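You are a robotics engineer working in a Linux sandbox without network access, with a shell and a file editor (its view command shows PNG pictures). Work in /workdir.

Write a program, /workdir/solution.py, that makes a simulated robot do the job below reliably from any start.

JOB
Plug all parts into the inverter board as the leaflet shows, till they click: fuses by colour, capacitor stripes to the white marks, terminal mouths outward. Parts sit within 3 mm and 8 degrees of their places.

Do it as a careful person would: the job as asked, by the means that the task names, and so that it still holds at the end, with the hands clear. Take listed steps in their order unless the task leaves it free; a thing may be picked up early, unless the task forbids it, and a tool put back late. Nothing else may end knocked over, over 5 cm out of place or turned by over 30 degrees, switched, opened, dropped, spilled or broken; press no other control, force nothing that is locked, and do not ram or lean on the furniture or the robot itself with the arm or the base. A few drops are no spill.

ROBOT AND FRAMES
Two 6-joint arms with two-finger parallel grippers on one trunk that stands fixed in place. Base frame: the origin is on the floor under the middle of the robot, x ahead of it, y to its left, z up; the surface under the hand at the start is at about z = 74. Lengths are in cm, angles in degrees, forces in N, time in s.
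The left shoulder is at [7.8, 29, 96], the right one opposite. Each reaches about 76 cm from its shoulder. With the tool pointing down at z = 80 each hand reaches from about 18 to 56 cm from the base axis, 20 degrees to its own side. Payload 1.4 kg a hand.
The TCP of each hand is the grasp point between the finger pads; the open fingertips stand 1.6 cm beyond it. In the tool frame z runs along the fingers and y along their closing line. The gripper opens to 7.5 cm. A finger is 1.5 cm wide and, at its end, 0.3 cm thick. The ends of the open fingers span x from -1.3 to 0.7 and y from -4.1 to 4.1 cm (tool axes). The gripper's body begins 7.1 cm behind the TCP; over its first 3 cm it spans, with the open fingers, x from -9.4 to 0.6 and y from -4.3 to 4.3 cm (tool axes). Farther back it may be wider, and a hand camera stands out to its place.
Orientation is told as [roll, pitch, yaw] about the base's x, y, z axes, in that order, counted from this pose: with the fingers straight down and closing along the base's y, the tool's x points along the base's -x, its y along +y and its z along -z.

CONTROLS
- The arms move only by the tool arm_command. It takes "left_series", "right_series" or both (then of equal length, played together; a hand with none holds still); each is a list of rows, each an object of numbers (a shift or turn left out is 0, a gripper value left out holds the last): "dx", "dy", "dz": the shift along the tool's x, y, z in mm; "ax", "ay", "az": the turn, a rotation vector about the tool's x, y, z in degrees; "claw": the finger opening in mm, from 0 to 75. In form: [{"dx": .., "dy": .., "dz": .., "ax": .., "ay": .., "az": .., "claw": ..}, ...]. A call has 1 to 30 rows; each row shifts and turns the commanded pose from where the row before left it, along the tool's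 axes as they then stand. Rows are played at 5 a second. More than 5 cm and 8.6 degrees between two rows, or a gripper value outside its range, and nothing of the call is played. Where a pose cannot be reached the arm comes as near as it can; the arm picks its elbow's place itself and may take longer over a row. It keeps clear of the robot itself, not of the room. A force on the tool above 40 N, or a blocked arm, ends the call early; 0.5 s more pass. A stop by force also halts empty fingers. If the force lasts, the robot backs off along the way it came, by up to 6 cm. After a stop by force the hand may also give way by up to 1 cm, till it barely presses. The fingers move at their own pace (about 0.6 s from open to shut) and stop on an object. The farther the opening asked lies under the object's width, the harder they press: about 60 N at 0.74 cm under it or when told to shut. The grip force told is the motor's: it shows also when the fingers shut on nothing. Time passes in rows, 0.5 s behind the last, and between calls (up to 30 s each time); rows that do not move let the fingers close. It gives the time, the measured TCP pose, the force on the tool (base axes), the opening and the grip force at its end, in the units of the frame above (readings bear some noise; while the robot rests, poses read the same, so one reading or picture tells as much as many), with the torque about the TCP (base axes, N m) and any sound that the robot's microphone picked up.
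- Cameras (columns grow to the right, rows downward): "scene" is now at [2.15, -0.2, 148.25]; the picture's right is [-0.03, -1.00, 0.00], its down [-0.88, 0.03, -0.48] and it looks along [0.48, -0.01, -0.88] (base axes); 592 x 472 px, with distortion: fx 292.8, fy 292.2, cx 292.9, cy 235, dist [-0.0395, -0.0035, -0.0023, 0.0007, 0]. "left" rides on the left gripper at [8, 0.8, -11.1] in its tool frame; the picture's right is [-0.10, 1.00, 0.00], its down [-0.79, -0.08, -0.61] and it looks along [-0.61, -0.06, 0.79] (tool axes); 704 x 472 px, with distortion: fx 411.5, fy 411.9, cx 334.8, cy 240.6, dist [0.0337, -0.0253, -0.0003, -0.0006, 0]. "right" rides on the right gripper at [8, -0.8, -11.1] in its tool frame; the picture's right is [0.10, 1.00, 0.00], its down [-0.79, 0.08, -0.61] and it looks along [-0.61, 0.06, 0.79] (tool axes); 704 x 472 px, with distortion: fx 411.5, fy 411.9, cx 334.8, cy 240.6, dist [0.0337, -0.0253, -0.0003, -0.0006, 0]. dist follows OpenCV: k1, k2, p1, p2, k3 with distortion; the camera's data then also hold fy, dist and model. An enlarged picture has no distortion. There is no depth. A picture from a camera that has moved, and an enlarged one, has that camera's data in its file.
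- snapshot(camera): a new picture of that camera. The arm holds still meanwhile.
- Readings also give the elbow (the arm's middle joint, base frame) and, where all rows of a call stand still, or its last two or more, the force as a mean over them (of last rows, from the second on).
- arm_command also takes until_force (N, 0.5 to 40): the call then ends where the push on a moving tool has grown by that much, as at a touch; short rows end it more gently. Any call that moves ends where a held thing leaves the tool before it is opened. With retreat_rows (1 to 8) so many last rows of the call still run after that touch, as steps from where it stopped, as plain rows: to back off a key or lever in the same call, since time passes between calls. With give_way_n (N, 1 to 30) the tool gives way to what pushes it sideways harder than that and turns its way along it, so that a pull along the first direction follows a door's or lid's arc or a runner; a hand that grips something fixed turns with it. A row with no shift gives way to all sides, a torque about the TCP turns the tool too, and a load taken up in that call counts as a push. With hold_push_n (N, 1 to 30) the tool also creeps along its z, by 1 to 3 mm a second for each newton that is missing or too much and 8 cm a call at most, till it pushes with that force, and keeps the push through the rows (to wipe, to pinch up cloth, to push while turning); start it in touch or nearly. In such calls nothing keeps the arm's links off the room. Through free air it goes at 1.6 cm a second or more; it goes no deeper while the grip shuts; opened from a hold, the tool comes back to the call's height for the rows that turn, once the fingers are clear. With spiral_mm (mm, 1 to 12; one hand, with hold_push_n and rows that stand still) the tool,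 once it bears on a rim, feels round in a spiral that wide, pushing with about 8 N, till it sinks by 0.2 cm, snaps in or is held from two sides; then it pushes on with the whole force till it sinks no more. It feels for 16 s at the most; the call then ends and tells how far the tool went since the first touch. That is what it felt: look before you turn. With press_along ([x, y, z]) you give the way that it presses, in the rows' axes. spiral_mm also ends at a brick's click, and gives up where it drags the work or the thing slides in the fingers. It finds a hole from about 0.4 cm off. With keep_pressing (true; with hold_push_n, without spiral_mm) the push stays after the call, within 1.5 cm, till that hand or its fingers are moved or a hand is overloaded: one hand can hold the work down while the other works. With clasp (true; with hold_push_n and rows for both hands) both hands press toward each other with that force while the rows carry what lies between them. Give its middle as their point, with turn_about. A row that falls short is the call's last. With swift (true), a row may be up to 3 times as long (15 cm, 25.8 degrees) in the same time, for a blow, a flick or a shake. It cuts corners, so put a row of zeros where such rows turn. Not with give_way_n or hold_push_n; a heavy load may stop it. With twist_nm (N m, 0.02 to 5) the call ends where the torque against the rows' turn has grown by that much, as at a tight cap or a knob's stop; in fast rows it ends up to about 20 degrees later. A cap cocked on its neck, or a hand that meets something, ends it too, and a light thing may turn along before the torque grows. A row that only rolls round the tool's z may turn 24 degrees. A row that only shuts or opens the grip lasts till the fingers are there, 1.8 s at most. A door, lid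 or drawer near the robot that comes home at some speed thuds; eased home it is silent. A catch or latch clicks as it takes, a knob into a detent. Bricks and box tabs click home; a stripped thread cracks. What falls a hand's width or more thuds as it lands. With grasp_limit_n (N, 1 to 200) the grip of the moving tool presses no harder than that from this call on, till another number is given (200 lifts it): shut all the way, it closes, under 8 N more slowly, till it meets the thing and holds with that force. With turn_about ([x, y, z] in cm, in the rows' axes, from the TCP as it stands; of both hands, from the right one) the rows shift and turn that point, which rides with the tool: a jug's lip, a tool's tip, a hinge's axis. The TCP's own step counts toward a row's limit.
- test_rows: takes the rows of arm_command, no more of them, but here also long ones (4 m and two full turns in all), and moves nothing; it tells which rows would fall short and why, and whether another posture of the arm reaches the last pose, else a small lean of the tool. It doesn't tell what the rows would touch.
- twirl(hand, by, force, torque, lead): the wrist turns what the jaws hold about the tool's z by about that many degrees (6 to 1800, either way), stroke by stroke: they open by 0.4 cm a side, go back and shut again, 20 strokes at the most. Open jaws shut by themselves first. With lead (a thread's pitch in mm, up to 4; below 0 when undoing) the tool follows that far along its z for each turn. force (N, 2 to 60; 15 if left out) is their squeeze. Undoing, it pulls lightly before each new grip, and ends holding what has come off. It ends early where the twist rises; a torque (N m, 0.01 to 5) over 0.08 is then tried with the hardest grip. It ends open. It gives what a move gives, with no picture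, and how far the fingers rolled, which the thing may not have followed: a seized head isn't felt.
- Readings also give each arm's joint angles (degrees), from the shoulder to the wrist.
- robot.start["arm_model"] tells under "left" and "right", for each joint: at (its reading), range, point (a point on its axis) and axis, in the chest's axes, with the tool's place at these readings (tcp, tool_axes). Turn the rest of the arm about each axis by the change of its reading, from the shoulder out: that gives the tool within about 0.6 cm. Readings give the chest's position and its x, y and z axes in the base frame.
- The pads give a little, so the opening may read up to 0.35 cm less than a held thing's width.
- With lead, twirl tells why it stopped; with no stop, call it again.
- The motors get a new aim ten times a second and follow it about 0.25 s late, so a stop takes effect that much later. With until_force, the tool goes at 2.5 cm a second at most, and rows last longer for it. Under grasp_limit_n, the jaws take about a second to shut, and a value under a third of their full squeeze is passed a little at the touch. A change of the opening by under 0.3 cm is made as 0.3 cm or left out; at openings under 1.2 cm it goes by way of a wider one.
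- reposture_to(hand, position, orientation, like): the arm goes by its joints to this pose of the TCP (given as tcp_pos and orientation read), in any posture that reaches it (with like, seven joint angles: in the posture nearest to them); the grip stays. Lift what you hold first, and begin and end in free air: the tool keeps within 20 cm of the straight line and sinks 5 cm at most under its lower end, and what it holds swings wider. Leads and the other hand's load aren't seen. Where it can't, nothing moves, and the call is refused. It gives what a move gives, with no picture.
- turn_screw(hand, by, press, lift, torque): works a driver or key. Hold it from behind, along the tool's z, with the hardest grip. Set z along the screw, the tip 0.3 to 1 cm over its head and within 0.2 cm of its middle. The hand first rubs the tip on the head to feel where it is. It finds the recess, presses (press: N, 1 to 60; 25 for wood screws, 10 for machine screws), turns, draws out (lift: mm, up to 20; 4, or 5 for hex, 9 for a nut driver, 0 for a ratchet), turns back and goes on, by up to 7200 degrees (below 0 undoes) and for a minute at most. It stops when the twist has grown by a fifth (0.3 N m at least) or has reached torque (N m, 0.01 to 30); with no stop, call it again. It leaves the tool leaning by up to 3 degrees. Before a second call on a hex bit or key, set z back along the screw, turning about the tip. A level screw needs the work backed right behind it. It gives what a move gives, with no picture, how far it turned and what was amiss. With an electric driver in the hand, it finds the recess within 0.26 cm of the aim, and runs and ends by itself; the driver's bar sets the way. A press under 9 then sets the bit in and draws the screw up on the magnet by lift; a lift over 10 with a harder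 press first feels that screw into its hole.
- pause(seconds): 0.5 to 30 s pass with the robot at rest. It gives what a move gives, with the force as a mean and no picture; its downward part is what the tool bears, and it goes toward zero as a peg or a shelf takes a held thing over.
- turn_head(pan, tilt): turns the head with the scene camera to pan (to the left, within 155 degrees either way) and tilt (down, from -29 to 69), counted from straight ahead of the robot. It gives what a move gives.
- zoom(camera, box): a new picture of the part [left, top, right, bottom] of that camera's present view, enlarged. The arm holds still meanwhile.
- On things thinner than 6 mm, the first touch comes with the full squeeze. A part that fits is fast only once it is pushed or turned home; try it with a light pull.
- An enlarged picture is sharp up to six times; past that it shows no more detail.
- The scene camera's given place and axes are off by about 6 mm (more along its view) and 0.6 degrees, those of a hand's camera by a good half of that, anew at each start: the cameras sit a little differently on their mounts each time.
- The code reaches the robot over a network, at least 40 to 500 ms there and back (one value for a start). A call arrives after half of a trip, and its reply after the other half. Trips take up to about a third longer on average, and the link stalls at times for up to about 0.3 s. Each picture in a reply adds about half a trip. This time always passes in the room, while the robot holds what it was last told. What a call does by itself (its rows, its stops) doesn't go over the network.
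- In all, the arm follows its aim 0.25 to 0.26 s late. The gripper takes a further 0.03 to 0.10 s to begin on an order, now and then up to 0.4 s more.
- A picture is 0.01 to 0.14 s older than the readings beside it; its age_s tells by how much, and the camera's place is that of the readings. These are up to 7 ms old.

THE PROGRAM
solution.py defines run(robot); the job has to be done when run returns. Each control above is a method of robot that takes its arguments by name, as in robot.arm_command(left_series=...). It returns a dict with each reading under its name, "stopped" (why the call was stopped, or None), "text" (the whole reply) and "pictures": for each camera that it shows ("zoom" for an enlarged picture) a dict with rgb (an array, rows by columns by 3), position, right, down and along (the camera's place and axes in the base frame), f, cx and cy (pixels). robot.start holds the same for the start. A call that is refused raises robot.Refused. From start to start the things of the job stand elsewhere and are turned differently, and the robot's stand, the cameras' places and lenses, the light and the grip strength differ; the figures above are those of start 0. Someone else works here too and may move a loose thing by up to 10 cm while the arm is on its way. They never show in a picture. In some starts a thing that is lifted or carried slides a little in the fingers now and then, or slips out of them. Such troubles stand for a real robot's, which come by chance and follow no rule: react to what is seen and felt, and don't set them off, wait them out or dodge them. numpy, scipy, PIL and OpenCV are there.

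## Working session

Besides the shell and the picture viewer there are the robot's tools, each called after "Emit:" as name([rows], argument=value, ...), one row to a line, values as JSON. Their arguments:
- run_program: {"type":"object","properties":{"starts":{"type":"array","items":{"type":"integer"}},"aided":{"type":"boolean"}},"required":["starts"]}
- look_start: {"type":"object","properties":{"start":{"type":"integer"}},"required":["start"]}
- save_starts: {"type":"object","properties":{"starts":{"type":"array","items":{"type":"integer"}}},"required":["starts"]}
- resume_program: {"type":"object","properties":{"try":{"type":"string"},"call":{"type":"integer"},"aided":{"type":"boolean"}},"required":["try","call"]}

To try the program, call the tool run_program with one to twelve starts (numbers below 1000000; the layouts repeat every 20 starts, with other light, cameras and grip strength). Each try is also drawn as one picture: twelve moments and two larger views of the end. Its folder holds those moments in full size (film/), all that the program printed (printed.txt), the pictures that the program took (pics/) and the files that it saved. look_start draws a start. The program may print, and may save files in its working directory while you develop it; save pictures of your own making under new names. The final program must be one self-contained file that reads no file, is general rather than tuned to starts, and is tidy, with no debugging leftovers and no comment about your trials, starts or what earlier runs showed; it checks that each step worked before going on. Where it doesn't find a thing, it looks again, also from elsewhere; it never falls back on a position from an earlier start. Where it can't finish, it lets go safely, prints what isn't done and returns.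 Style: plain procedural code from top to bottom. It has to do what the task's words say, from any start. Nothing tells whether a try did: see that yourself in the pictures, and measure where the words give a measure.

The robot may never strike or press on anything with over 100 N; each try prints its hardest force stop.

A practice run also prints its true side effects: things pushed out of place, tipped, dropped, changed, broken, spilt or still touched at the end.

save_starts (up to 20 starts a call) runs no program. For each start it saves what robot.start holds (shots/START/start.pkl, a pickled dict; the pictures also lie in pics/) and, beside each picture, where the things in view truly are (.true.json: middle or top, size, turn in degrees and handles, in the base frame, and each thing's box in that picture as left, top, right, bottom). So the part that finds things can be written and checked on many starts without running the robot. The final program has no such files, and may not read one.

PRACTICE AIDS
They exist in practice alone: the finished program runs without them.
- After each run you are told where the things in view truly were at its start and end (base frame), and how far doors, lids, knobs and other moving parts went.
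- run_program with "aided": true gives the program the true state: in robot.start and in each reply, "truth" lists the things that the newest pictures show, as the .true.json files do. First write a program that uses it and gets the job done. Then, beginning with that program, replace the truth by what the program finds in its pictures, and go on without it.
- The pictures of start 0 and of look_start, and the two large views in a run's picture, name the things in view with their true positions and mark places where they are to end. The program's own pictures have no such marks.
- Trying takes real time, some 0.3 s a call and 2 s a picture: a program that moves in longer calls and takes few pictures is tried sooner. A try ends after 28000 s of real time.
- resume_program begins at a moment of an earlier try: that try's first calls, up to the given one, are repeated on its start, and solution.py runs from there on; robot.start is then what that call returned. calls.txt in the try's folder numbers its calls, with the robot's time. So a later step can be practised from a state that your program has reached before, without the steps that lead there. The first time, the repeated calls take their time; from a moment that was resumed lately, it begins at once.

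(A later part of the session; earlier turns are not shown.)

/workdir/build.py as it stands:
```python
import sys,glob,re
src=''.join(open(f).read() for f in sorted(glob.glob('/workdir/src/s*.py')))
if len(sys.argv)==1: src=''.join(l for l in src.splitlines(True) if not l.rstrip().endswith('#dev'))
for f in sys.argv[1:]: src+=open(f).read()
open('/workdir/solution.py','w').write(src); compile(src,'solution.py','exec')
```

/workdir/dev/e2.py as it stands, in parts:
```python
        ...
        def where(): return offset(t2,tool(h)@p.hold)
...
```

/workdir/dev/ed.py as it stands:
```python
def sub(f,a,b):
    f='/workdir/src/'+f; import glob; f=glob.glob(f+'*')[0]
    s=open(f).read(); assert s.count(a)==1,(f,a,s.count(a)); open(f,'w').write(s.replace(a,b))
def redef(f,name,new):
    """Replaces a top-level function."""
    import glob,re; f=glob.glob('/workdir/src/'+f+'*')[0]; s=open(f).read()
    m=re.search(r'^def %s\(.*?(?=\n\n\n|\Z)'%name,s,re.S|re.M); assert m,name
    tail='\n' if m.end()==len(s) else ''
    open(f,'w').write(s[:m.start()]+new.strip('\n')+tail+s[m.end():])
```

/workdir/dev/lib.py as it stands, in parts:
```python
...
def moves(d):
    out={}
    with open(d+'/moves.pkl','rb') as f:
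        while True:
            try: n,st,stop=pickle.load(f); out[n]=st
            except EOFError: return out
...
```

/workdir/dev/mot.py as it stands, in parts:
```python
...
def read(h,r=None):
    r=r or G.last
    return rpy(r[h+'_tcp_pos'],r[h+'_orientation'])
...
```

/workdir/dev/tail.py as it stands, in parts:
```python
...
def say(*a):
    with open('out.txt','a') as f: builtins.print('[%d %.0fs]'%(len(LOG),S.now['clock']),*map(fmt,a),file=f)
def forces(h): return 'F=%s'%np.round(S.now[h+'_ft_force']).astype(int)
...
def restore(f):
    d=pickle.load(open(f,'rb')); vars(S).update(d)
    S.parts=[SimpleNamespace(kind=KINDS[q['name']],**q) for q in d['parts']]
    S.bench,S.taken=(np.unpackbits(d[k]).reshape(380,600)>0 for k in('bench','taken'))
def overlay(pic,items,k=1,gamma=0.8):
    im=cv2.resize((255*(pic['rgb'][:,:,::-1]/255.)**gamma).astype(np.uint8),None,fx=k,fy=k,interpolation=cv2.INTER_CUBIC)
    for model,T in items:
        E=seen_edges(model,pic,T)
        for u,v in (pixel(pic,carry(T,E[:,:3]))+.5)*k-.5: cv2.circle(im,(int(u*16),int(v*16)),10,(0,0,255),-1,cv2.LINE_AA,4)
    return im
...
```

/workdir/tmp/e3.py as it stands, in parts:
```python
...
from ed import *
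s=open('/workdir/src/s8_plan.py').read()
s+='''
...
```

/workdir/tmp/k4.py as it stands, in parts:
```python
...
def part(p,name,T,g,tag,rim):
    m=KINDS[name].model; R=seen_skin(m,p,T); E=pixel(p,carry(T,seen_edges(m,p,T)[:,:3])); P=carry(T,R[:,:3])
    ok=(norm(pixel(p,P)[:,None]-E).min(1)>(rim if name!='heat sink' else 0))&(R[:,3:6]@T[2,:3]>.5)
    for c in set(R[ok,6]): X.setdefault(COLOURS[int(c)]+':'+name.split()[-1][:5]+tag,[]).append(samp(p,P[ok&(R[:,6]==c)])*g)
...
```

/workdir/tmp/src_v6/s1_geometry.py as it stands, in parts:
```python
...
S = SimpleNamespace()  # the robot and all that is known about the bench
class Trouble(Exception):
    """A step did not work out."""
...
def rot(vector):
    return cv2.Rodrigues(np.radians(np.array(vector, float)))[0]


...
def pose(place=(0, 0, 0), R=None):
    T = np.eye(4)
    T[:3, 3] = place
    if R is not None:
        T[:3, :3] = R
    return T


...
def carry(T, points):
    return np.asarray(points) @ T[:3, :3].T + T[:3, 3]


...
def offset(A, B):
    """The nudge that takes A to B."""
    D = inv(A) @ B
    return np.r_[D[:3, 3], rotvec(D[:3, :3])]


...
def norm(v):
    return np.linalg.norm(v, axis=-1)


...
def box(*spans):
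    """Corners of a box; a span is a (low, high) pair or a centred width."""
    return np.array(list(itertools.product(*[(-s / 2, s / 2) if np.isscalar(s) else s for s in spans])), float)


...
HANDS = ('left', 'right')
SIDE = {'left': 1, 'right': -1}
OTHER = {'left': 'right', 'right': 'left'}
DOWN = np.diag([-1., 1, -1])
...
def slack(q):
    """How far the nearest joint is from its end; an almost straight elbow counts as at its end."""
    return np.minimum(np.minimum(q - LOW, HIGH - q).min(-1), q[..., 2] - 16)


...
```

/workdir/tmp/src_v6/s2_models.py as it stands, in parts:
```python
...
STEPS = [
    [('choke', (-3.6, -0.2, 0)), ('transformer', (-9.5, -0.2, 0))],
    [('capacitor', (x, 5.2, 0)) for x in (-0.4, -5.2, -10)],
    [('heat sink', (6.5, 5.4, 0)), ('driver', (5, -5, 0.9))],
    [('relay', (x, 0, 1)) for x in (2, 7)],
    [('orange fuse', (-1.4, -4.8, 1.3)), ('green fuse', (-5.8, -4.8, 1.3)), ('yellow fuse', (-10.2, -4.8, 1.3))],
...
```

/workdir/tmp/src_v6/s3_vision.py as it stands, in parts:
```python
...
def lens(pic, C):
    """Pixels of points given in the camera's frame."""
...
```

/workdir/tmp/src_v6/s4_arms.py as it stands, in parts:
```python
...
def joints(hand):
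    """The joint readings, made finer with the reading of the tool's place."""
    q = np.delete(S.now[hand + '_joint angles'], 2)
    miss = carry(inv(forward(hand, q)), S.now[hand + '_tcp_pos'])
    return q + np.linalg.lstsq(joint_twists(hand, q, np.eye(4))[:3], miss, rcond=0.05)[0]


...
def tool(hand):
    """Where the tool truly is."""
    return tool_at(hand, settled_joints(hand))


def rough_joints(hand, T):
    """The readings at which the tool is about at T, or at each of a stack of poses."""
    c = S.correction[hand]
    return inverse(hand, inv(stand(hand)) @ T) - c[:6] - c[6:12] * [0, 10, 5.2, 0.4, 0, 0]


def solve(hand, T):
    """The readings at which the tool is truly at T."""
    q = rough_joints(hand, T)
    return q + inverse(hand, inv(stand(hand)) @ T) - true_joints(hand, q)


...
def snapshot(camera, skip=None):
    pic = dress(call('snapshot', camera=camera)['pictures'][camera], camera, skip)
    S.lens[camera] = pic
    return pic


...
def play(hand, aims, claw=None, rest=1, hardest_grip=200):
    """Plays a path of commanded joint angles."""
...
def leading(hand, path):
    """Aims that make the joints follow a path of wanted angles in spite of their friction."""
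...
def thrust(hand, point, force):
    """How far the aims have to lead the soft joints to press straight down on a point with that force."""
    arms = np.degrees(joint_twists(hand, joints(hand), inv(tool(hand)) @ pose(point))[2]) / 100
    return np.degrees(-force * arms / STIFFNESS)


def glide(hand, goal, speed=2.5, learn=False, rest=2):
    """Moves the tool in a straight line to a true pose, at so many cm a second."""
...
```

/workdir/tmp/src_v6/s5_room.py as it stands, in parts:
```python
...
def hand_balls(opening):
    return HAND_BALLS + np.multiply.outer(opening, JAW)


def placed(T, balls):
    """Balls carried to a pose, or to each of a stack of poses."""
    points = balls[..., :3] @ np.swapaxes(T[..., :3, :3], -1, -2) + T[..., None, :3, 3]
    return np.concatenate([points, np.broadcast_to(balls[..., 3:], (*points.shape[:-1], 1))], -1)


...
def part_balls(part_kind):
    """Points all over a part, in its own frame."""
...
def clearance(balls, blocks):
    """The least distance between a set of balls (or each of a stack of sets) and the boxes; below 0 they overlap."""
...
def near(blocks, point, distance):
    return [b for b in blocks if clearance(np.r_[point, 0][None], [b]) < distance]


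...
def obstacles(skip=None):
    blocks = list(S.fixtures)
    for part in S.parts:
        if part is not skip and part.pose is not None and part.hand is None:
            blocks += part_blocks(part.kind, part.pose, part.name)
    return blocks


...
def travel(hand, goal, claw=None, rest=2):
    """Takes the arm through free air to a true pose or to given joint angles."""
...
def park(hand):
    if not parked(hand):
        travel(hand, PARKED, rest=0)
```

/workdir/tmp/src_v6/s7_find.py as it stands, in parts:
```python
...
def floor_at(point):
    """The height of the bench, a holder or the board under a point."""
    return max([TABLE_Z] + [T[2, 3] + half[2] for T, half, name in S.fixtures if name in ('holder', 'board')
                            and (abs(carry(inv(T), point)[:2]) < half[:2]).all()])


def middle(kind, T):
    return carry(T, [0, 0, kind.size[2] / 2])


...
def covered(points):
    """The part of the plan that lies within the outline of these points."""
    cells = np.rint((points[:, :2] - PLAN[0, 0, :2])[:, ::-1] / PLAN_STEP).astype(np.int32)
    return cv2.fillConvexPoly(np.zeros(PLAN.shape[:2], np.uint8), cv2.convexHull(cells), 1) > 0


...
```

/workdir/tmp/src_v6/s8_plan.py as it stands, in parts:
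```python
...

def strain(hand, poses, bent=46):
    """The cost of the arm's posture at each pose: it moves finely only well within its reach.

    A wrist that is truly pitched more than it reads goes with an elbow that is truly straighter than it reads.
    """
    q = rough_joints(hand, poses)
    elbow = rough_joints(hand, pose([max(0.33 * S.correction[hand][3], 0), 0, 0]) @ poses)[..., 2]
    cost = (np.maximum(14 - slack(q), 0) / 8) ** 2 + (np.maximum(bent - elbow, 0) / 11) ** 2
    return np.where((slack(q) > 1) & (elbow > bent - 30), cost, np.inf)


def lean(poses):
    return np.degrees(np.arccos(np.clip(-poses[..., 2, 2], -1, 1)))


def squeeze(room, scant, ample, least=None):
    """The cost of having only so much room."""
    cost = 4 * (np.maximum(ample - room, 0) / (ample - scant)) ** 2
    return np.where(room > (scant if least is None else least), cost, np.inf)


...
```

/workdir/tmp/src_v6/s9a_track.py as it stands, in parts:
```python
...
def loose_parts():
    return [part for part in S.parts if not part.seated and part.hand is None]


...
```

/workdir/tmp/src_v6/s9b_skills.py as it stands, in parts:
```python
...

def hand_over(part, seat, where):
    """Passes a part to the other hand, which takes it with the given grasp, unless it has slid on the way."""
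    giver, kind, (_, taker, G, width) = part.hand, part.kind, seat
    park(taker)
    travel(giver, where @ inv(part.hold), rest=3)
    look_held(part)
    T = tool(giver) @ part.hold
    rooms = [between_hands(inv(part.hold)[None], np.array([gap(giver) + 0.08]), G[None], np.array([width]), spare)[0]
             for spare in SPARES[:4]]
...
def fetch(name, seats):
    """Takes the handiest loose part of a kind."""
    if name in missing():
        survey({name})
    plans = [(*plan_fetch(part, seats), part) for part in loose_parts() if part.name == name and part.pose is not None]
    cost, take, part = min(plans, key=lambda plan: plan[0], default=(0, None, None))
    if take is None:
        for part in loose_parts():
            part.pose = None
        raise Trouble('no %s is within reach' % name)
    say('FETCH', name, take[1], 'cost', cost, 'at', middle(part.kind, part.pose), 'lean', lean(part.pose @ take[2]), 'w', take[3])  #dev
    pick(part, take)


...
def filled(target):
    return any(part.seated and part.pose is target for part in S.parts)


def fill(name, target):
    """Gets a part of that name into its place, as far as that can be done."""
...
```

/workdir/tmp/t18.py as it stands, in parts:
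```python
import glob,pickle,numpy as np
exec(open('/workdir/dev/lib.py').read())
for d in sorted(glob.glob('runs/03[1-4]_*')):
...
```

```bash
cd /workdir; sed -n 1,125p src/s7_find.py; cat src/s6_setup.py | sed -n 1,40p
```

```text
# ---------------------------------------------------------------- recognising parts

def colours_at(pic, points):
    points = points[in_frame(pic, points)]
    u, v = np.rint(pixel(pic, points[~hidden(points, pic['pose'][:3, 3], pic['hiders'])])).astype(int).T
    return pic['rgb'][v, u]


def balance(pics):
    """Sets a camera's white balance on the wood before and behind the board."""
    strips = carry(S.board, box(np.arange(-12, 12, 0.5), (-14, -13, -12, -11, 15, 16, 17), (TABLE_Z - BOARD_Z,)))
    wood = np.median(np.vstack([colours_at(pic, strips) for pic in pics] + [WOOD]), axis=0)
    S.balance[pics[0]['camera']] = WOOD / np.float32(wood)


def likeness(pic):
    """How well each pixel matches each colour, from 0 to 1 (colours by rows by columns)."""
    if 'like' not in pic:
        rgb = cv2.GaussianBlur(pic['rgb'].astype(np.float32), (0, 0), 0.8) * S.balance[pic['camera']] / 255
        hue, saturation, value = cv2.split(cv2.cvtColor(rgb, cv2.COLOR_RGB2HSV))
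        channels = ((hue + 60) % 360 - 60, 6), (saturation, 0.09), (value, 0.15)
        if pic['camera'] != 'scene':  # a part's colours stay vivid in the shade of the fingers
            np.maximum(value, 0.6 * (saturation > 0.68) * (value > 0.12), out=value)
        pic['like'] = np.array([np.clip(1 - np.max([np.maximum(low - x, x - high) / soft for (x, soft), (low, high)
                                                    in zip(channels, ranges)], axis=0), 0, 1)
                                for ranges in SHADES.values()])
        pic['like'][1][(pic['rgb'][..., 0] > 248) & (rgb[..., 2] > 1.03 * rgb[..., 1]) & (saturation < 0.4)] = 1  # glare
        pic['bare'] = pic['like'][:2].max(0)
    return pic['like']


def colour_scores(kind, pic, T, shifts):
    """How well the part's colours lie on the picture's and end at its outline, for each shift in pixels."""
    skin = seen_skin(kind.model, pic, T)
    if len(skin) < 8:
        return np.zeros(len(shifts))
    skin = skin[::len(skin) // 160 + 1]
    like, colours = likeness(pic).reshape(len(COLOURS), -1), skin[:, 6].astype(int)
    i = shifted_pixels(pic, pixel(pic, carry(T, skin[:, :3])), shifts)
    shaded = (skin[:, 3:6] @ T[2, :3] < 0.5) | ('held' in pic)
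    mirrors = (colours == COLOURS.index('grey')) & ('held' in pic)
    inside = np.maximum(like[colours[:, None], i], 0.7 * shaded[:, None] * (1 - pic['bare'].ravel()[i] * ~mirrors[:, None]))
    weight = skin[:, 7] * np.where(shaded, 0.5, 1)
    w, t, h = kind.size
    hull = cv2.convexHull(pixel(pic, carry(T, box(w + 0.4, t + 0.4, (-0.2, h + 0.2)))).astype(np.float32))[:, 0]
    rim = np.vstack([hull + (np.roll(hull, 1, 0) - hull) * share for share in np.arange(0.1, 1, 0.2)])
    i = shifted_pixels(pic, rim, shifts)
    clutter = 0.8 * (1 - pic['bare'].ravel()[i]) * ('held' not in pic)
    spill = np.maximum(like[COLOURS.index(kind.colour), i], clutter).mean(0)
    return weight @ inside / weight.sum() - 0.7 * spill


def floor_at(point):
    """The height of the bench, a holder or the board under a point."""
    return max([TABLE_Z] + [T[2, 3] + half[2] for T, half, name in S.fixtures if name in ('holder', 'board')
                            and (abs(carry(inv(T), point)[:2]) < half[:2]).all()])


def middle(kind, T):
    return carry(T, [0, 0, kind.size[2] / 2])


def resting_poses(kind, floor):
    """The poses in which a part can rest on a floor at the origin, each with a bonus for how likely it is."""
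    ups = [(0, 0, 0), (180, 0, 0), (90, 0, 0), (0, -90, 0)] + [(-90, 0, 0), (0, 90, 0)] * (kind.ways == 1)
    ups = [turn(*up) for up in ups]
    if kind is KINDS['capacitor']:
        ups += [turn(y=-90) @ turn(z=roll) for roll in (45, 135, 225, 315)]
    for up in ups:
        stuck = up[2, 2] > 0.9 and abs(floor - FOAM_Z) < 0.1
        T = up @ pose([0, 0, -kind.size[2] / 2])
        height = floor + (kind.size[2] / 2 if stuck else -carry(T, kind.model.corners)[:, 2].min())
        likely = stuck or up[2, kind.flat] > 0.9 or kind is KINDS['capacitor'] and abs(up[2, 2]) < 0.1
        halved = abs(up[2, 2]) > 0.9 and kind.flat == 1
        for yaw in np.arange(-90, 90 if halved else 270, 15):
            yield pose([0, 0, height], S.board[:3, :3] @ rot([0, 0, yaw])) @ T, 0.04 if likely else -0.06


def rate(kind, pics, T, sigma, prior=None, axes=None):
    """Fits a part from pose T. Returns how well it then matches the pictures (about 1 at best) and its pose."""
    frame = inv(T) @ pose(middle(kind, T), axes)
    T, _, quality = fit(kind.model, pics, T, sigma, prior, frame, reaches=(6, 4, 3, 2, 1.5, 1.2))
    return quality + 0.5 * np.mean([colour_scores(kind, pic, T, np.zeros((1, 2), int)) for pic in pics]), T


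def unlikely(kind, pic, T):
    """A penalty for a pose in which a part would be sunk into what it rests on, hang above it or be mostly hidden."""
    body = placed(T, part_balls(kind)[:27])
    sunk = -clearance(body, S.fixtures)
    hanging = carry(T, kind.model.corners)[:, 2].min() - floor_at(middle(kind, T))
    unseen = hidden((body[:, :3] + middle(kind, T)) / 2, pic['pose'][:3, 3], pic['hiders']).mean()
    return 0.5 * np.clip(sunk - 0.3, 0, 1) + 0.3 * np.clip(hanging - 0.5, 0, 1) + np.clip(unseen - 0.5, 0, 1)


def leaning_poses(kind, T):
    """Poses like T in which a part leans with one end on something."""
    centre = middle(kind, T)
    for axis, angle in itertools.product(np.argsort(abs(T[2, :3]))[:2], (-28, 28)):
        leaning = pose(centre, rot(angle * T[:3, axis])) @ pose(-centre) @ T
        corners = carry(leaning, kind.model.corners)
        foot = corners[corners[:, 2].argmin()]
        yield pose([0, 0, floor_at(foot) - foot[2]]) @ leaning, -0.06


def locate(kind, pic, point, radius, known=()):
    """Looks for a resting part round a point, also in known poses (each with a bonus). Returns its match and pose."""
    scale = pic['f'] / norm(pic['pose'][:3, 3] - point)
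    step = max(2, round(0.25 * scale))
    shifts, uv = shift_grid(radius * scale, step), pixel(pic, point)

    def slid(T, shift):
        return pose(ground(pic, uv + shift, middle(kind, T)[2]) - middle(kind, T)) @ T

    def best_fits(*guesses):
        found, fits = [], []
        for T, bonus in itertools.chain(*guesses):
            T = slid(T, 0)
            scores = colour_scores(kind, pic, T, shifts)
            if scores.max() > 0.15:
                scores += edge_scores(kind.model, pic, T, shifts, step / 2)
                T = slid(T, shifts[scores.argmax()])
                found.append((scores.max() + bonus - unlikely(kind, pic, T), bonus, T))
        for _, bonus, T in sorted(found, key=lambda f: -f[0])[:5]:


# ---------------------------------------------------------------- getting to know the bench

def begin(robot):
    S.robot, S.now = robot, robot.start
    S.correction = {hand: CORRECTION_MEAN.copy() for hand in HANDS}
    S.mount = {hand: inv(read_tool(hand)) @ given_pose(robot.start['pictures'][hand]) for hand in HANDS}
    S.aim = {hand: joints(hand) for hand in HANDS}
    S.way = {hand: np.zeros(6) for hand in HANDS}
    S.lag = {hand: np.array([[0.4, 1.1, 0.8, 0.55, 0.7, 0.55], [0.4, 1.5, 1.1, 0.6, 0.7, 0.55]]) for hand in HANDS}
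    S.trail = {hand: np.zeros(6) for hand in HANDS}
    S.adrift = {hand: True for hand in HANDS}
    S.sightings = {hand: [] for hand in HANDS}
    S.finger_sightings = {hand: [] for hand in HANDS}
    S.lens = {hand: dict(robot.start['pictures'][hand]) for hand in HANDS}
    S.scene_fix, S.balance, S.random = np.eye(4), {}, np.random.default_rng(0)
    S.stand = block(np.eye(4), *STAND, name='stand')
    S.fixtures = [UNKNOWN, S.stand]
    S.parts = [SimpleNamespace(name=name, kind=KINDS[name], pose=None, hand=None, hold=None, firm=False, seated=False,
                               laid=0, doubted=0, tried=False) for name, _ in itertools.chain(*STEPS)]
    S.misses, S.refuted, S.clicked, S.popped = [], [], False, False


def find_board():
    """Finds the board in the scene picture, lays the world frame on it and corrects the scene camera."""
    whole = snapshot('scene')
    r, g, b = np.moveaxis(whole['rgb'].astype(np.float32), -1, 0)
    green = cv2.morphologyEx(((g > 1.35 * r) & (g > 1.1 * b)).astype(np.uint8), cv2.MORPH_CLOSE, np.ones((5, 5)))
    _, _, stats, middles = cv2.connectedComponentsWithStats(green)
    for k in np.argsort(-stats[1:, 4])[:3] + 1:
        middle = ground(whole, middles[k], BOARD_Z)
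        pic = zoom('scene', middle, 3.6)
        guesses = [pose(middle, rot([0, 0, yaw])) for yaw in range(-180, 180, 3)]
        T, _, quality = search(BOARD, pic, guesses, 40, [2, 2, 2, 1, 1, 4], keep=3)
        if quality > 0.45:
            S.board = pose([T[0, 3], T[1, 3], BOARD_Z], rot([0, 0, np.degrees(np.arctan2(T[1, 0], T[0, 0]))]))
            S.scene_fix = S.board @ inv(T) @ S.scene_fix
            snapshot('scene')
            return
```

```bash
cd /workdir; export OMP_NUM_THREADS=1; cat > tmp/e1.py <<'E'
import sys; sys.path.insert(0,'/workdir/dev')
from ed import *
redef('s8','strain','''def strain(hand, poses, bent=46):
    """The cost of the arm's posture at each pose: it moves finely only well within its reach.

    The more the wrist's true pitch differs from its reading, the sooner the arm is at the end of its true reach.
    """
    q, pitch = rough_joints(hand, poses), S.correction[hand][3]
    elbow = rough_joints(hand, pose([max(0.33 * pitch, 0), 0, 0]) @ poses)[..., 2]
    cost = (np.maximum(14 - slack(q), 0) / 8) ** 2 + (np.maximum(bent - elbow, 0) / 11) ** 2
    return np.where((slack(q) > 1) & (elbow > bent - 30) & (q[..., 2] > 14 + 12 * abs(pitch) ** 0.5), cost, np.inf)
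''')
s=open('/workdir/src/s8_plan.py').read()
s+='''

def plan_slide(part):
    """How shut fingertips, set on top of a lying part, can slide it to a handier place: (hand, tool pose, shift)."""
    centre, balls = middle(part.kind, part.pose), placed(part.pose, part_balls(part.kind))
    hand, floor, blocks = HANDS[int(centre[1] < 0)], floor_at(centre), near(obstacles(part), centre, 35)
    things, out = [b for b in blocks if b[0][2, 3] + b[1][2] > floor + 0.1] + [S.stand], centre[:2] - [6, 30 * SIDE[hand]]
    angles = box(np.degrees(np.arctan2(*out[::-1])) + np.array([-15, 0, 15]), range(-75, 21, 5), range(-90, 91, 15))
    poses = np.array([pose([*centre[:2], balls[:, 2].max()], R @ DOWN) @ pose([0.1, 0, -1.55])
                      for R in Rotation.from_euler('ZYZ', angles, degrees=True).as_matrix()])
    best = (np.inf, None, None)
    for angle in range(0, 360, 20):
        shift = rot([0, 0, angle]) @ [6.5, 0, 0]
        way = [pose(shift * share) for share in (0, 0.25, 0.5, 0.75, 1)]
        room = np.array([clearance(placed(T, balls), things) for T in way])
        if room.min() > min(room[0] - 0.2, 0.8) and floor_at(centre + shift) == floor and on_bench(centre + 1.6 * shift):
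            cost = abs(norm(out + shift[:2]) - 38) / 1.5 + 2 * max(3 - room[-1], 0) + (lean(poses) / 45) ** 2
            cost += np.max([strain(hand, T @ poses) + squeeze(clearance(placed(T @ poses, hand_balls(0)), blocks), 0.3, 1.5)
                            for T in way[::2] + [pose([0, 0, 2.5])]], axis=0)
            best = min(best, (cost.min(), poses[cost.argmin()], shift), key=lambda b: b[0])
    if best[1] is None or part.pose[2, 2] > 0.5:
        raise Trouble('the %s is out of reach' % part.name)
    return hand, *best[1:]
'''
open('/workdir/src/s8_plan.py','w').write(s)
sub('s9b','''def hand_over(part, seat, where):''','''def slide(part):
    """Slides a part that can't be gripped where it lies. It has to be found anew afterwards."""
    hand, start, shift = plan_slide(part)
    say('SLIDE', part.name, hand, 'lean', lean(start), 'q', solve(hand, start), 'shift', shift)  #dev
    park(OTHER[hand])
    travel(hand, pose([0, 0, 2.5]) @ start, claw=0, rest=3)
    part.pose = None
    glide(hand, start)
    push = thrust(hand, start[:3, 3], 3)
    play(hand, [S.aim[hand] + push / 2, S.aim[hand] + push])
    say('  pressed', offset(start, tool(hand)), forces(hand))  #dev
    play(hand, leading(hand, [solve(hand, pose(shift * share) @ start) for share in np.linspace(0.07, 1, 14)]) + push, rest=2)
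    say('  slid', offset(pose(shift) @ start, tool(hand)), forces(hand))  #dev
    glide(hand, pose([0, 0, 4]) @ tool(hand))


def hand_over(part, seat, where):''')
E
python3 tmp/e1.py; sed -n 140,239p src/s7_find.py
```

```text
PLAN_STEP = 0.2
PLAN = box(np.arange(12, 88, PLAN_STEP), np.arange(-54, 66, PLAN_STEP), (75.,)).reshape(380, 600, 3)


def plan_of(pics, layer):
    """One layer of each picture, laid together on the plan; not a number where no picture reaches."""
    plan = np.full(PLAN.shape[:2], np.nan, np.float32)
    for pic in pics:
        likeness(pic)
        seen = in_frame(pic, PLAN, 6) & ((PLAN - pic['pose'][:3, 3]) @ pic['pose'][:3, 2] > 5)
        plan[seen] = cv2.remap(layer(pic), pixel(pic, PLAN).astype(np.float32), None, cv2.INTER_LINEAR)[seen]
    return plan


def shaped(mask, operation, size):
    brush = cv2.getStructuringElement(cv2.MORPH_ELLIPSE, (int(size / PLAN_STEP) | 1,) * 2)
    return cv2.morphologyEx(mask.astype(np.uint8), operation, brush) > 0


def patches(mask, least):
    """The plan's points of each patch of at least so many square cm, the largest first."""
    _, labels, stats, _ = cv2.connectedComponentsWithStats(mask.astype(np.uint8))
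    return [PLAN[labels == k] for k in np.argsort(-stats[:, 4]) if k and stats[k, 4] * PLAN_STEP ** 2 > least]


def covered(points):
    """The part of the plan that lies within the outline of these points."""
    cells = np.rint((points[:, :2] - PLAN[0, 0, :2])[:, ::-1] / PLAN_STEP).astype(np.int32)
    return cv2.fillConvexPoly(np.zeros(PLAN.shape[:2], np.uint8), cv2.convexHull(cells), 1) > 0


def shadow(solid, margin=0.):
    """The part of the plan that a box covers, seen from the scene camera."""
    T, half, _ = solid
    rays = carry(T, box(*(2 * (half + [margin, margin, 0])))) - S.lens['scene']['pose'][:3, 3]
    return covered(S.lens['scene']['pose'][:3, 3] + rays * (PLAN[0, 0, 2] - S.lens['scene']['pose'][2, 3]) / rays[:, 2:])


def rectangle(points, z):
    """The pose and the sides of the smallest rectangle round the points; its y is the longer side."""
    place, sides, angle = cv2.minAreaRect(points[:, :2].astype(np.float32))
    return pose([*place, z], rot([0, 0, angle + 90 * (sides[0] > sides[1])])), sorted(sides)


def map_fixtures(pics):
    """Makes obstacles of the bench, the robot's stand, the board, the holders, the leaflet and other large things."""
    occupied = plan_of(pics, lambda pic: pic['bare']) < 0.5
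    foam = plan_of(pics, lambda pic: pic['like'][1]) > 0.5
    S.fixtures = [block(np.eye(4), (0, 200), 400, (0, TABLE_Z), name='bench'), S.stand,
                  block(S.board, 30.4, 17.8, (-2.2, -0.9), name='base'),
                  block(S.board, 27, 16, (-2.2, 0), name='board')]
    S.fixtures += [block(S.board @ pose([x, 0, 0]), 1.5, 14, (-1, 0.3), name='clamp') for x in (-13.95, 13.95)]
    S.fixtures += [block(S.board @ pose([x, y, 0]), *SOCKETS[name.split()[-1]], (0, z), name='socket')
                   for name, (x, y, z) in itertools.chain(*STEPS) if z]
    for points in patches(shaped(foam, cv2.MORPH_CLOSE, 2), 150):
        T = fit(FOAM, pics, rectangle(points, FOAM_Z)[0], [1, 1, 0.02, 0.1, 0.1, 3], reaches=(6, 5, 4, 3, 2, 1.5))[0]
        S.fixtures.append(block(T, 12.4, 28, (-1.4, 0), name='holder'))
    lit = plan_of([S.lens['scene']], lambda pic: pic['bare'] * pic['rgb'][..., 0]) * S.balance['scene'][0] > 125
    T, sides = rectangle(np.vstack(patches(shaped(lit, cv2.MORPH_OPEN, 0.6), 120)), TABLE_Z)
    S.bench = covered(carry(T, box(*sides, (0,))))
    S.taken = shadow(S.fixtures[2], 0.15) | shadow(S.fixtures[3])
    large = shaped(shaped(S.bench & occupied & ~S.taken, cv2.MORPH_CLOSE, 0.6), cv2.MORPH_OPEN, 5.2)
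    for points in patches(large, 38):
        outline = cv2.convexHull(points[:, :2].astype(np.float32))[:, 0]
        if outline[:, 0].min() > S.board[0, 3] + 10 and abs(outline[:, 1].mean() - S.board[1, 3]) < 25:
            add_leaflet(outline)
            S.taken |= shaped(covered(points), cv2.MORPH_DILATE, 1)
            continue
        for band in np.array_split(points, int(np.ptp(points[:, 0]) / 12) + 1):
            T, sides = rectangle(band, TABLE_Z)
            S.fixtures.append(block(T, *sides, (0, 2.4), name='thing'))
            S.taken |= shaped(covered(band), cv2.MORPH_DILATE, 1)


def add_leaflet(outline):
    """The leaflet stands on that edge of its patch which faces the robot."""
    ends = np.roll(outline, 1, 0)
    k = ((norm(ends - outline)) * ((outline + ends)[:, 0] / 2 < outline[:, 0].min() + 8)).argmax()
    along = unit(ends[k] - outline[k]) * np.sign(ends[k, 1] - outline[k, 1])
    foot = pose([*outline[k], TABLE_Z], np.c_[[along[1], -along[0], 0], [*along, 0], [0, 0, 1]])
    x, y, _ = carry(inv(foot), np.c_[outline, outline[:, 0]]).T
    S.fixtures.append(block(foot @ pose([0.8, 0, 0]) @ turn(y=10), (0, 14), (y[x < 4].min(), y[x < 4].max()), (0, 29),
                            name='leaflet'))


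def spots(pics):
    """Points of the plan where something small lies: neither wood nor foam, or a change on the board."""
    thing = plan_of(pics, lambda pic: np.maximum(1 - pic['bare'], norm(edge_field(pic, 0.5)).reshape(pic['bare'].shape)))
    thing *= S.bench & ~S.taken & ~(shadow(S.stand, 0.5) if pics[0]['camera'] == 'scene' else S.taken)
    strength = cv2.GaussianBlur(np.nan_to_num(thing), (0, 0), 0.8 / PLAN_STEP)
    peaks = (strength > 0.45) & (strength == cv2.dilate(strength, np.ones((11, 11))))
    return PLAN[peaks][np.argsort(-strength[peaks])]


def likely_kinds(pic, point):
    """The names of the kinds whose colours show round a point."""
    patch = point + box(*[np.linspace(-1.5, 1.5, 15)] * 2, (0,))
    u, v = np.rint(pixel(pic, patch[in_frame(pic, patch)])).astype(int).T
    shares = likeness(pic)[:, v, u].sum(1) / len(patch)
    return [name for name, kind in KINDS.items() if shares[COLOURS.index(kind.colour)] > 0.045]
```

```bash
cd /workdir; export OMP_NUM_THREADS=1; grep -H FETCH runs/03[1-4]_*/out.txt | sed 's/runs.//; s/.out.txt:/ /' | awk '{for(i=1;i<=NF;i++) if($i=="cost" && $(i+1)>17) print}' | cut -c1-130
cat > tmp/e2.py <<'E'
import sys; sys.path.insert(0,'/workdir/dev')
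from ed import *
sub('s8',"floor_at(centre + shift) == floor and on_bench(centre + 1.6 * shift):","floor_at(centre + shift) == floor \\\n                and S.bench[covered(box(6, 6, (0,)) + centre + shift)].all():")
sub('s8','''    if best[1] is None or part.pose[2, 2] > 0.5:
        raise Trouble('the %s is out of reach' % part.name)
    return hand, *best[1:]''','''    return None if best[1] is None or part.pose[2, 2] > 0.5 else (hand, *best[1:])''')
sub('s8',"(hand, tool pose, shift).","(hand, tool pose, shift) or None.")
sub('s9b',"def slide(part):","def slide(part, hand, start, shift):")
sub('s9b',"    hand, start, shift = plan_slide(part)\n","")
sub('s9b',"""    if take is None:
        for part in loose_parts():""","""    sliding = cost > 30 and plan_slide(part)
    if sliding:
        return slide(part, *sliding)
    if take is None:
        for part in loose_parts():""")
E
python3 tmp/e2.py
cat > dev/x12.py <<'E'
def load(d,ck,n):
    restore('/workdir/runs/%s/c%04d.pkl'%(d,ck)); S.popped=False
    for p in S.parts: p.tried=getattr(p,'tried',False); p.doubted=0
    with open('/workdir/runs/%s/moves.pkl'%d,'rb') as f:
        while True:
            k,st,_=pickle.load(f)
            if k>n: break
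            S.aim={h:st[h][1] for h in HANDS}
def run(robot):
    S.robot,S.now=robot,robot.start; load('034_start27',231,231); S.random=np.random.default_rng(0)
    S.lens['scene']=snapshot('scene')
    t=S.board@pose(STEPS[2][0][1]); fill('heat sink',t); say('=====',filled(t))
E
python3 build.py dev/tail.py dev/x12.py; cat dev/tail.py | head -60; sed -n 228,234p runs/034_start27/calls.txt | cut -c1-150
```

```text
031_start13 [242 467s] FETCH heat sink right cost 21.18 at [67 -20 75] lean 37.18 w 5.50
031_start3 [102 236s] FETCH transformer right cost 19.43 at [74 -24 75] lean 48.78 w 3.76
031_start7 [248 589s] FETCH heat sink right cost 31.61 at [76 -25 75] lean 54.63 w 5.49
031_start7 [269 621s] FETCH heat sink right cost 31.63 at [76 -25 75] lean 54.63 w 5.49
031_start7 [271 643s] FETCH heat sink right cost 32.70 at [76 -25 75] lean 54.63 w 5.31
034_start26 [427 823s] FETCH heat sink left cost 19.64 at [62 -1.27 75] lean 42.00 w 5.70
034_start27 [231 446s] FETCH heat sink right cost 31.08 at [76 -26 75] lean 54.63 w 5.49
034_start27 [254 480s] FETCH heat sink right cost 36.12 at [76 -26 75] lean 54.63 w 5.49
034_start27 [256 496s] FETCH heat sink right cost 35.96 at [76 -27 75] lean 54.63 w 5.31
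034_start33 [305 596s] FETCH heat sink right cost 21.80 at [66 -20 75] lean 54.00 w 5.69
034_start34 [366 677s] FETCH driver right cost 22.32 at [60 -2.58 75] lean 42.96 w 3.54
034_start34 [387 711s] FETCH driver right cost 23.67 at [60 -2.57 75] lean 37.18 w 3.54
034_start80 [101 194s] FETCH transformer right cost 17.97 at [72 -32 75] lean 42.96 w 4.07


# ======== dev only
import pickle, time, builtins, traceback, os
np.set_printoptions(precision=2,suppress=True,linewidth=250)
LOG=[]; _call=call
def fmt(x):
    if isinstance(x,(float,np.floating)): return '%.2f'%x
    if isinstance(x,np.ndarray) and x.ndim==1: return '['+' '.join(('%.2f' if abs(v)<10 else '%.0f')%v for v in x).replace('-0.','-.').replace(' 0.',' .')+']'
    return x
def say(*a):
    with open('out.txt','a') as f: builtins.print('[%d %.0fs]'%(len(LOG),S.now['clock']),*map(fmt,a),file=f)
def forces(h): return 'F=%s'%np.round(S.now[h+'_ft_force']).astype(int)
def yaw_of(T): return round(np.degrees(np.arctan2(*T[1::-1,0 if abs(T[2,0])<.7 else 2])))
def call(name,**k):
    r=_call(name,**k); LOG.append(name)
    if r.get('truth'): S.truth=r['truth']
    s=[l for l in r['text'].split('\n') if not l.startswith(('left_','right_','clock','chest','head pan','stops so far')) and l.strip() and 'joints allow' not in l]
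    if name in('snapshot','zoom'): s=[l for l in s if 'heard' in l]
    if s: say('  text:',' | '.join(s)[:400])
    if name in('arm_command','reposture_to'):
        with open('moves.pkl','ab') as f: pickle.dump((len(LOG),{h:(joints(h),S.aim[h],gap(h),S.now[h+'_ft_force']) for h in HANDS},r['stopped']),f)
    return r
_dress=dress
def dress(pic,camera,skip):
    p=_dress(pic,camera,skip)
    d={k:v for k,v in p.items() if k not in('rgb','like','bare','log','hiders') and type(k)==str}
    pickle.dump((d,{h:(tool(h),gap(h)) for h in HANDS},[(q.name,q.pose,q.hand,q.hold,q.seated) for q in S.parts],getattr(S,'board',None),getattr(S,'truth',None),dict(S.balance),list(S.fixtures)),open('p%04d.pkl'%len(LOG),'wb'))
    return p
def checkpoint():
    d={k:v for k,v in vars(S).items() if k not in('robot','now','lens','parts')}
    d['parts']=[{k:v for k,v in vars(q).items() if k!='kind'} for q in S.parts]
    d['lens']={c:{k:(v[:,:,:0] if k=='rgb' else v) for k,v in p.items() if k not in('like','bare','log') and type(k)==str} for c,p in S.lens.items()}
    d['bench'],d['taken']=np.packbits(S.bench),np.packbits(S.taken); d['clock']=S.now['clock']
    pickle.dump(d,open('c%04d.pkl'%len(LOG),'wb'))
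def restore(f):
    d=pickle.load(open(f,'rb')); vars(S).update(d)
    S.parts=[SimpleNamespace(kind=KINDS[q['name']],**q) for q in d['parts']]
    S.bench,S.taken=(np.unpackbits(d[k]).reshape(380,600)>0 for k in('bench','taken'))
def overlay(pic,items,k=1,gamma=0.8):
    im=cv2.resize((255*(pic['rgb'][:,:,::-1]/255.)**gamma).astype(np.uint8),None,fx=k,fy=k,interpolation=cv2.INTER_CUBIC)
    for model,T in items:
        E=seen_edges(model,pic,T)
        for u,v in (pixel(pic,carry(T,E[:,:3]))+.5)*k-.5: cv2.circle(im,(int(u*16),int(v*16)),10,(0,0,255),-1,cv2.LINE_AA,4)
    return im
def crop(pic,items,point,k=2,size=400):
    im=overlay(pic,items,k); u,v=np.clip(pixel(pic,point)*k-size/2,0,np.array(im.shape[1::-1])-size).astype(int)
    return im[v:v+size,u:u+size]
def show(tag,pic,items,point): cv2.imwrite('o%04d_%s.jpg'%(len(LOG),tag.replace(' ','_')),crop(pic,items,point))
TN={'smoothing capacitor':'capacitor','changeover relay':'relay','blade fuse':'yellow fuse','driver module':'driver','terminal plug':'terminal','heat sink':'heat sink','drive transformer':'transformer','ring choke':'choke'}
def truth_pose(q):
    k=KINDS[TN[q['name']]]; R=rot([0,0,q['yaw']])
    if q['tilt']>40: R=R@(rot([0,-q['tilt'],0]) if k.flat==0 else rot([q['tilt'],0,0]))
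    return pose(q['centre'],R)@pose([0,0,-(k.size[2]-k.pin)/2])
228 439.0 s arm_command
229 439.8 s reposture_to
230 446.5 s arm_command
231 446.6 s zoom
232 453.4 s arm_command
233 453.4 s snapshot
234 458.2 s arm_command
```

Emit:
resume_program(try="034_start27", call=231, aided=true)

```text
start 27: the program ran to its end; ended at 1290 s after 402 calls; force stops 0; side effects: none; picture: runs/038_start27/film.png
truly, at the start (base frame, cm): smoothing capacitor middle [53.9, 29.7, 75.2], turned -98.0 degrees; smoothing capacitor middle [32.0, 6.5, 75.2], turned 97.0 degrees; smoothing capacitor middle [50.8, 15.6, 77.0], turned -90.0 degrees; heat sink middle [76.1, -26.1, 75.2], turned 137.0 degrees; drive transformer middle [35.6, -4.7, 75.5], turned 130.0 degrees; ring choke middle [54.9, 36.8, 74.8], turned 54.0 degrees; changeover relay middle [62.5, 4.1, 75.0], turned -37.0 degrees; changeover relay middle [39.3, -30.6, 76.6], turned -100.0 degrees; blade fuse middle [28.1, 24.4, 74.4], turned -166.0 degrees; blade fuse middle [30.0, 16.9, 74.4], turned -9.0 degrees; blade fuse middle [36.4, 15.6, 75.9], turned -90.0 degrees; driver module middle [57.6, -14.3, 74.9], turned 81.0 degrees; terminal plug middle [46.4, -31.9, 75.9], turned -100.0 degrees; terminal plug middle [32.2, -29.3, 75.9], turned -100.0 degrees; parts holder middle [43.5, -27.9, 74.7], turned -100.0 degrees; parts holder middle [47.2, 19.0, 74.7], turned -90.0 degrees
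truly, at the end (base frame, cm): smoothing capacitor middle [52.7, 5.5, 77.9], turned -90.0 degrees; smoothing capacitor middle [52.7, 0.7, 77.9], turned -90.0 degrees; smoothing capacitor middle [52.7, -4.2, 77.9], turned -90.0 degrees; heat sink middle [76.1, -26.1, 75.2], turned 137.0 degrees; drive transformer middle [47.3, 5.0, 77.4], turned -90.0 degrees; ring choke middle [47.3, -0.9, 77.6], turned -90.0 degrees; changeover relay middle [62.5, 4.1, 75.0], turned -37.0 degrees; changeover relay middle [39.3, -30.6, 76.6], turned -100.0 degrees; blade fuse middle [28.1, 24.4, 74.4], turned -166.0 degrees; blade fuse middle [30.0, 16.9, 74.4], turned -9.0 degrees; blade fuse middle [36.4, 15.6, 75.9], turned -90.0 degrees; driver module middle [57.6, -14.3, 74.9], turned 81.0 degrees; terminal plug middle [46.4, -31.9, 75.9], turned -100.0 degrees; terminal plug middle [32.2, -29.3, 75.9], turned -100.0 degrees; parts holder middle [43.5, -27.9, 74.7], turned -100.0 degrees; multimeter middle [33.5, 51.5, 75.1], turned -90.0 degrees
Trying again: the right arm did not arrive
Trying again: the right arm did not arrive
```

```bash
cd /workdir; d=$(ls -d runs/038*); cut -c1-200 $d/out.txt | grep -v "held heat\|moved"
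```

```text
[1 447s] SLIDE heat sink right lean 50.00 q [3.65 80 41 13 78 -98] shift [-6.50 .00 .00]
[4 464s]   pressed [0.01 .08 .15 .06 .04 -.30] F=[-10   0   7]
[5 468s]   slid [-.06 2.47 .72 -3.11 -.12 1.01] F=[ 7 -1 -2]
[20 476s]   found heat sink 0.99 [76 -26 75] up [0.00 1.00 -.00] yaw 137
[20 476s]   survey done; missing set()
[20 476s] SLIDE heat sink right lean 50.00 q [3.65 80 41 13 78 -98] shift [-6.50 .00 .00]
[23 506s]   pressed [-.04 .21 -.09 -.18 .03 -.23] F=[-8  0  6]
[24 510s]   slid [-.14 2.64 .53 -3.28 -.24 .97] F=[ 7  0 -3]
[38 518s]   found heat sink 0.99 [76 -26 75] up [0.00 1.00 -.00] yaw 137
[38 518s]   survey done; missing set()
[38 518s] SLIDE heat sink right lean 50.00 q [3.65 80 41 13 78 -98] shift [-6.50 .00 .00]
[41 545s]   pressed [-.04 .20 -.09 -.10 .27 -.21] F=[-10   0   5]
[42 549s]   slid [-.16 2.66 .50 -3.43 -.51 1.16] F=[ 9 -1 -2]
[57 557s]   found heat sink 0.99 [76 -26 75] up [0.00 1.00 -.00] yaw 137
[57 557s]   survey done; missing set()
[57 557s] SLIDE heat sink right lean 50.00 q [3.65 80 41 13 78 -98] shift [-6.50 .00 .00]
[60 588s]   pressed [-.04 .20 -.02 -.04 -.38 .11] F=[-10   0   6]
[61 592s]   slid [-.04 2.63 .53 -2.97 -.45 1.25] F=[ 8  0 -2]
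[76 600s]   found heat sink 0.99 [76 -26 75] up [0.00 1.00 -.00] yaw 137
[76 600s]   survey done; missing set()
[76 600s] SLIDE heat sink right lean 50.00 q [3.65 80 41 13 78 -98] shift [-6.50 .00 .00]
[79 628s]   pressed [0.20 .16 .04 .23 .20 -.22] F=[-12   0   5]
[80 632s]   slid [-.04 2.70 .46 -3.00 -.43 1.38] F=[ 8  1 -2]
[95 640s]   found heat sink 0.99 [76 -26 75] up [-.00 1.00 -.00] yaw 137
[95 640s]   survey done; missing set()
[95 640s] SLIDE heat sink right lean 50.00 q [3.65 80 41 13 78 -98] shift [-6.50 .00 .00]
[98 668s]   pressed [-.01 .22 -.07 .10 .08 -.17] F=[-11  -1   5]
[99 672s]   slid [-.11 2.67 .45 -3.12 -.34 1.12] F=[ 8  0 -3]
[113 680s]   found heat sink 0.98 [76 -26 75] up [-.00 1.00 -.00] yaw 137
[113 680s]   survey done; missing set()
[113 680s] SLIDE heat sink right lean 50.00 q [3.65 80 41 13 78 -98] shift [-6.50 .00 .00]
[116 704s]   pressed [0.17 .19 -.04 .26 .37 -.16] F=[-7 -1  6]
[117 708s]   slid [-.01 2.67 .47 -2.93 -.41 1.29] F=[ 8  0 -3]
[132 716s]   found heat sink 0.99 [76 -26 75] up [-.00 1.00 -.00] yaw 137
[132 716s]   survey done; missing set()
[132 716s] SLIDE heat sink right lean 50.00 q [3.65 80 41 13 78 -98] shift [-6.50 .00 .00]
[135 741s]   pressed [-.04 .15 .02 -.04 .11 .10] F=[-10   0   6]
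[136 745s]   slid [-.16 2.64 .50 -3.24 -.41 1.09] F=[ 7  1 -3]
[150 753s]   found heat sink 0.98 [76 -26 75] up [0.00 1.00 -.00] yaw 137
[150 753s]   survey done; missing set()
[150 753s] SLIDE heat sink right lean 50.00 q [3.64 80 40 14 78 -98] shift [-6.50 .00 .00]
[153 775s]   pressed [-.06 .24 -.10 .26 .07 .06] F=[-8 -1  6]
[154 779s]   slid [0.08 2.75 .36 -3.16 -.36 1.09] F=[ 8  0 -2]
[168 787s]   found heat sink 0.99 [76 -26 75] up [0.00 1.00 .00] yaw 137
[168 787s]   survey done; missing set()
[168 787s] SLIDE heat sink right lean 55.00 q [2.81 78 50 1.68 101 100] shift [-6.50 .00 .00]
[171 808s]   pressed [-.14 -.28 -.06 .17 .09 -.11] F=[-9 -1  6]
[172 812s]   slid [-.58 -2.77 .26 3.46 -.70 -.11] F=[ 8 -1 -2]
[187 819s]   found heat sink 0.99 [76 -26 75] up [-.00 1.00 -.00] yaw 137
[187 819s]   survey done; missing set()
[187 819s] SLIDE heat sink right lean 50.00 q [3.64 80 41 13 78 -98] shift [-6.50 .00 .00]
[188 842s] TROUBLE the right arm did not arrive
[189 844s] SLIDE heat sink right lean 50.00 q [3.64 80 41 13 78 -98] shift [-6.50 .00 .00]
[193 855s]   pressed [-.01 .03 .19 .26 .05 -.14] F=[-11  -1   5]
[194 859s]   slid [-.24 2.56 .62 -2.95 -.19 .90] F=[ 8  0 -3]
[209 867s]   found heat sink 1.00 [76 -26 75] up [-.00 1.00 -.00] yaw 137
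[209 867s]   survey done; missing set()
[209 867s] SLIDE heat sink right lean 50.00 q [3.64 80 41 13 78 -98] shift [-6.50 .00 .00]
[212 892s]   pressed [0.18 .06 .13 .01 .15 -.20] F=[-12   0   6]
[213 896s]   slid [-.08 2.64 .54 -3.30 -.36 1.05] F=[ 8  0 -2]
[228 904s]   found heat sink 0.99 [76 -26 75] up [-.00 1.00 -.00] yaw 137
[228 904s]   survey done; missing set()
[228 904s] SLIDE heat sink right lean 50.00 q [3.64 80 41 13 78 -98] shift [-6.50 .00 .00]
[231 929s]   pressed [0.05 .28 -.17 -.21 .08 -.06] F=[-7  0  6]
[232 933s]   slid [-.07 2.65 .50 -3.24 -.41 1.17] F=[ 8  0 -2]
[246 941s]   found heat sink 1.00 [76 -26 75] up [0.00 1.00 -.00] yaw 137
[246 941s]   survey done; missing set()
[246 941s] SLIDE heat sink right lean 50.00 q [3.63 80 40 14 78 -98] shift [-6.50 .00 .00]
[249 965s]   pressed [-.11 .20 -.08 -.03 -.17 .14] F=[-10   0   6]
[250 969s]   slid [-.16 2.68 .48 -3.14 -.63 1.16] F=[ 8  0 -2]
[265 977s]   found heat sink 1.00 [76 -26 75] up [0.00 1.00 -.00] yaw 137
[265 977s]   survey done; missing set()
[265 977s] SLIDE heat sink right lean 50.00 q [3.63 80 40 14 78 -98] shift [-6.50 .00 .00]
[268 1004s]   pressed [-.05 .21 -.01 .18 -.11 .10] F=[-11  -1   6]
[269 1008s]   slid [-.03 2.74 .40 -3.20 -.46 1.14] F=[ 8  0 -2]
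[284 1015s]   found heat sink 1.00 [76 -26 75] up [0.00 1.00 .00] yaw 137
[284 1015s]   survey done; missing set()
[284 1015s] SLIDE heat sink right lean 55.00 q [3.40 78 50 1.49 77 -97] shift [-6.50 .00 .00]
[287 1039s]   pressed [0.00 .15 -.02 -.08 -.17 -.15] F=[-9 -1  7]
[288 1043s]   slid [-.10 2.78 .11 -3.26 -.65 1.12] F=[ 7 -1 -3]
[302 1051s]   found heat sink 0.99 [76 -26 75] up [0.00 1.00 -.00] yaw 137
[302 1051s]   survey done; missing set()
[302 1051s] SLIDE heat sink right lean 50.00 q [3.63 80 42 13 78 -98] shift [-6.50 .00 .00]
[305 1076s]   pressed [-.01 .19 .02 .13 -.11 -.16] F=[-11  -1   5]
[306 1080s]   slid [-.07 2.82 .33 -3.06 -.35 1.07] F=[ 8  0 -3]
[321 1088s]   found heat sink 0.98 [76 -26 75] up [0.00 1.00 -.00] yaw 137
[321 1088s]   survey done; missing set()
[321 1088s] SLIDE heat sink right lean 50.00 q [3.63 80 41 13 78 -98] shift [-6.50 .00 .00]
[322 1113s] TROUBLE the right arm did not arrive
[323 1114s] SLIDE heat sink right lean 50.00 q [3.63 80 41 13 78 -98] shift [-6.50 .00 .00]
[327 1125s]   pressed [0.01 .06 .15 .22 -.01 -.21] F=[-11  -2   6]
[328 1129s]   slid [-.11 2.49 .67 -2.99 -.28 .82] F=[ 8  0 -3]
[342 1137s]   found heat sink 0.99 [76 -26 75] up [0.00 1.00 -.00] yaw 137
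[342 1137s]   survey done; missing set()
[342 1137s] SLIDE heat sink right lean 50.00 q [3.63 80 41 13 78 -98] shift [-6.50 .00 .00]
[345 1166s]   pressed [-.03 .08 .15 .01 .10 -.22] F=[-12   0   5]
[346 1170s]   slid [-.21 2.55 .63 -3.06 -.43 1.12] F=[ 8 -2 -3]
[360 1178s]   found heat sink 0.99 [76 -26 75] up [0.00 1.00 -.00] yaw 137
[360 1178s]   survey done; missing set()
[360 1178s] SLIDE heat sink right lean 50.00 q [3.63 80 41 13 78 -98] shift [-6.50 .00 .00]
[363 1206s]   pressed [-.15 .11 .06 .04 -.13 .05] F=[-8 -1  5]
[364 1210s]   slid [-.23 2.59 .59 -2.97 -.50 1.02] F=[ 8  0 -2]
[378 1218s]   found heat sink 0.99 [76 -26 75] up [0.00 1.00 -.00] yaw 137
[378 1218s]   survey done; missing set()
[378 1218s] SLIDE heat sink right lean 50.00 q [3.62 80 41 13 78 -98] shift [-6.50 .00 .00]
[381 1245s]   pressed [0.01 .16 .01 .35 .20 -.04] F=[-8  0  6]
[382 1249s]   slid [0.03 2.65 .51 -3.18 -.19 1.07] F=[ 8  0 -3]
[397 1256s]   found heat sink 1.00 [76 -26 75] up [-.00 1.00 -.00] yaw 137
[397 1256s]   survey done; missing set()
[397 1256s] SLIDE heat sink right lean 50.00 q [3.63 80 41 13 78 -98] shift [-6.50 .00 .00]
[400 1283s]   pressed [-.03 .20 -.07 -.10 -.05 .08] F=[-10   1   7]
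[401 1287s]   slid [-.19 2.66 .49 -3.08 -.22 1.21] F=[ 8  0 -3]
[402 1290s] ===== False
```

```bash
cd /workdir; cat > dev/x13.py <<'E'
def load(d,ck,n):
    restore('/workdir/runs/%s/c%04d.pkl'%(d,ck)); S.popped=False
    for p in S.parts: p.tried=getattr(p,'tried',False); p.doubted=0
    with open('/workdir/runs/%s/moves.pkl'%d,'rb') as f:
        while True:
            k,st,_=pickle.load(f)
            if k>n: break
            S.aim={h:st[h][1] for h in HANDS}
def run(robot):
    S.robot,S.now=robot,robot.start; load('034_start27',231,231); S.random=np.random.default_rng(0)
    S.lens['scene']=snapshot('scene'); part=[p for p in S.parts if p.name=='heat sink'][0]; K=part.pose; k=part.kind; ims=[]
    hand,start,shift=plan_slide(part)
    def look(tag):
        p=snapshot('right'); ims.append(cv2.resize(overlay(p,[(k.model,K)]),None,fx=.55,fy=.55))
        print(tag,(carry(tool(hand),[-.1,0,1.55])-middle(k,K)).round(2),forces(hand),joints(hand).round(1),(S.aim[hand]-joints(hand)).round(1),[t['centre'] for t in S.truth if 'sink' in t['name']])
    travel(hand, pose([0, 0, 2.5]) @ start, claw=0, rest=3); look('above')
    glide(hand, start); look('on')
    push = thrust(hand, start[:3, 3], 3)
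    play(hand, [S.aim[hand] + push / 2, S.aim[hand] + push]); look('pressed')
    A=leading(hand, [solve(hand, pose(shift * share) @ start) for share in np.linspace(0.07, 1, 14)]) + push
    for a in (A[:4],A[4:8],A[8:]):
        play(hand,a,rest=2); look('slid')
    cv2.imwrite('m.png',np.vstack([np.hstack(ims[:3]),np.hstack(ims[3:])]))
E
python3 build.py dev/tail.py dev/x13.py
```

```text
(no output)
```

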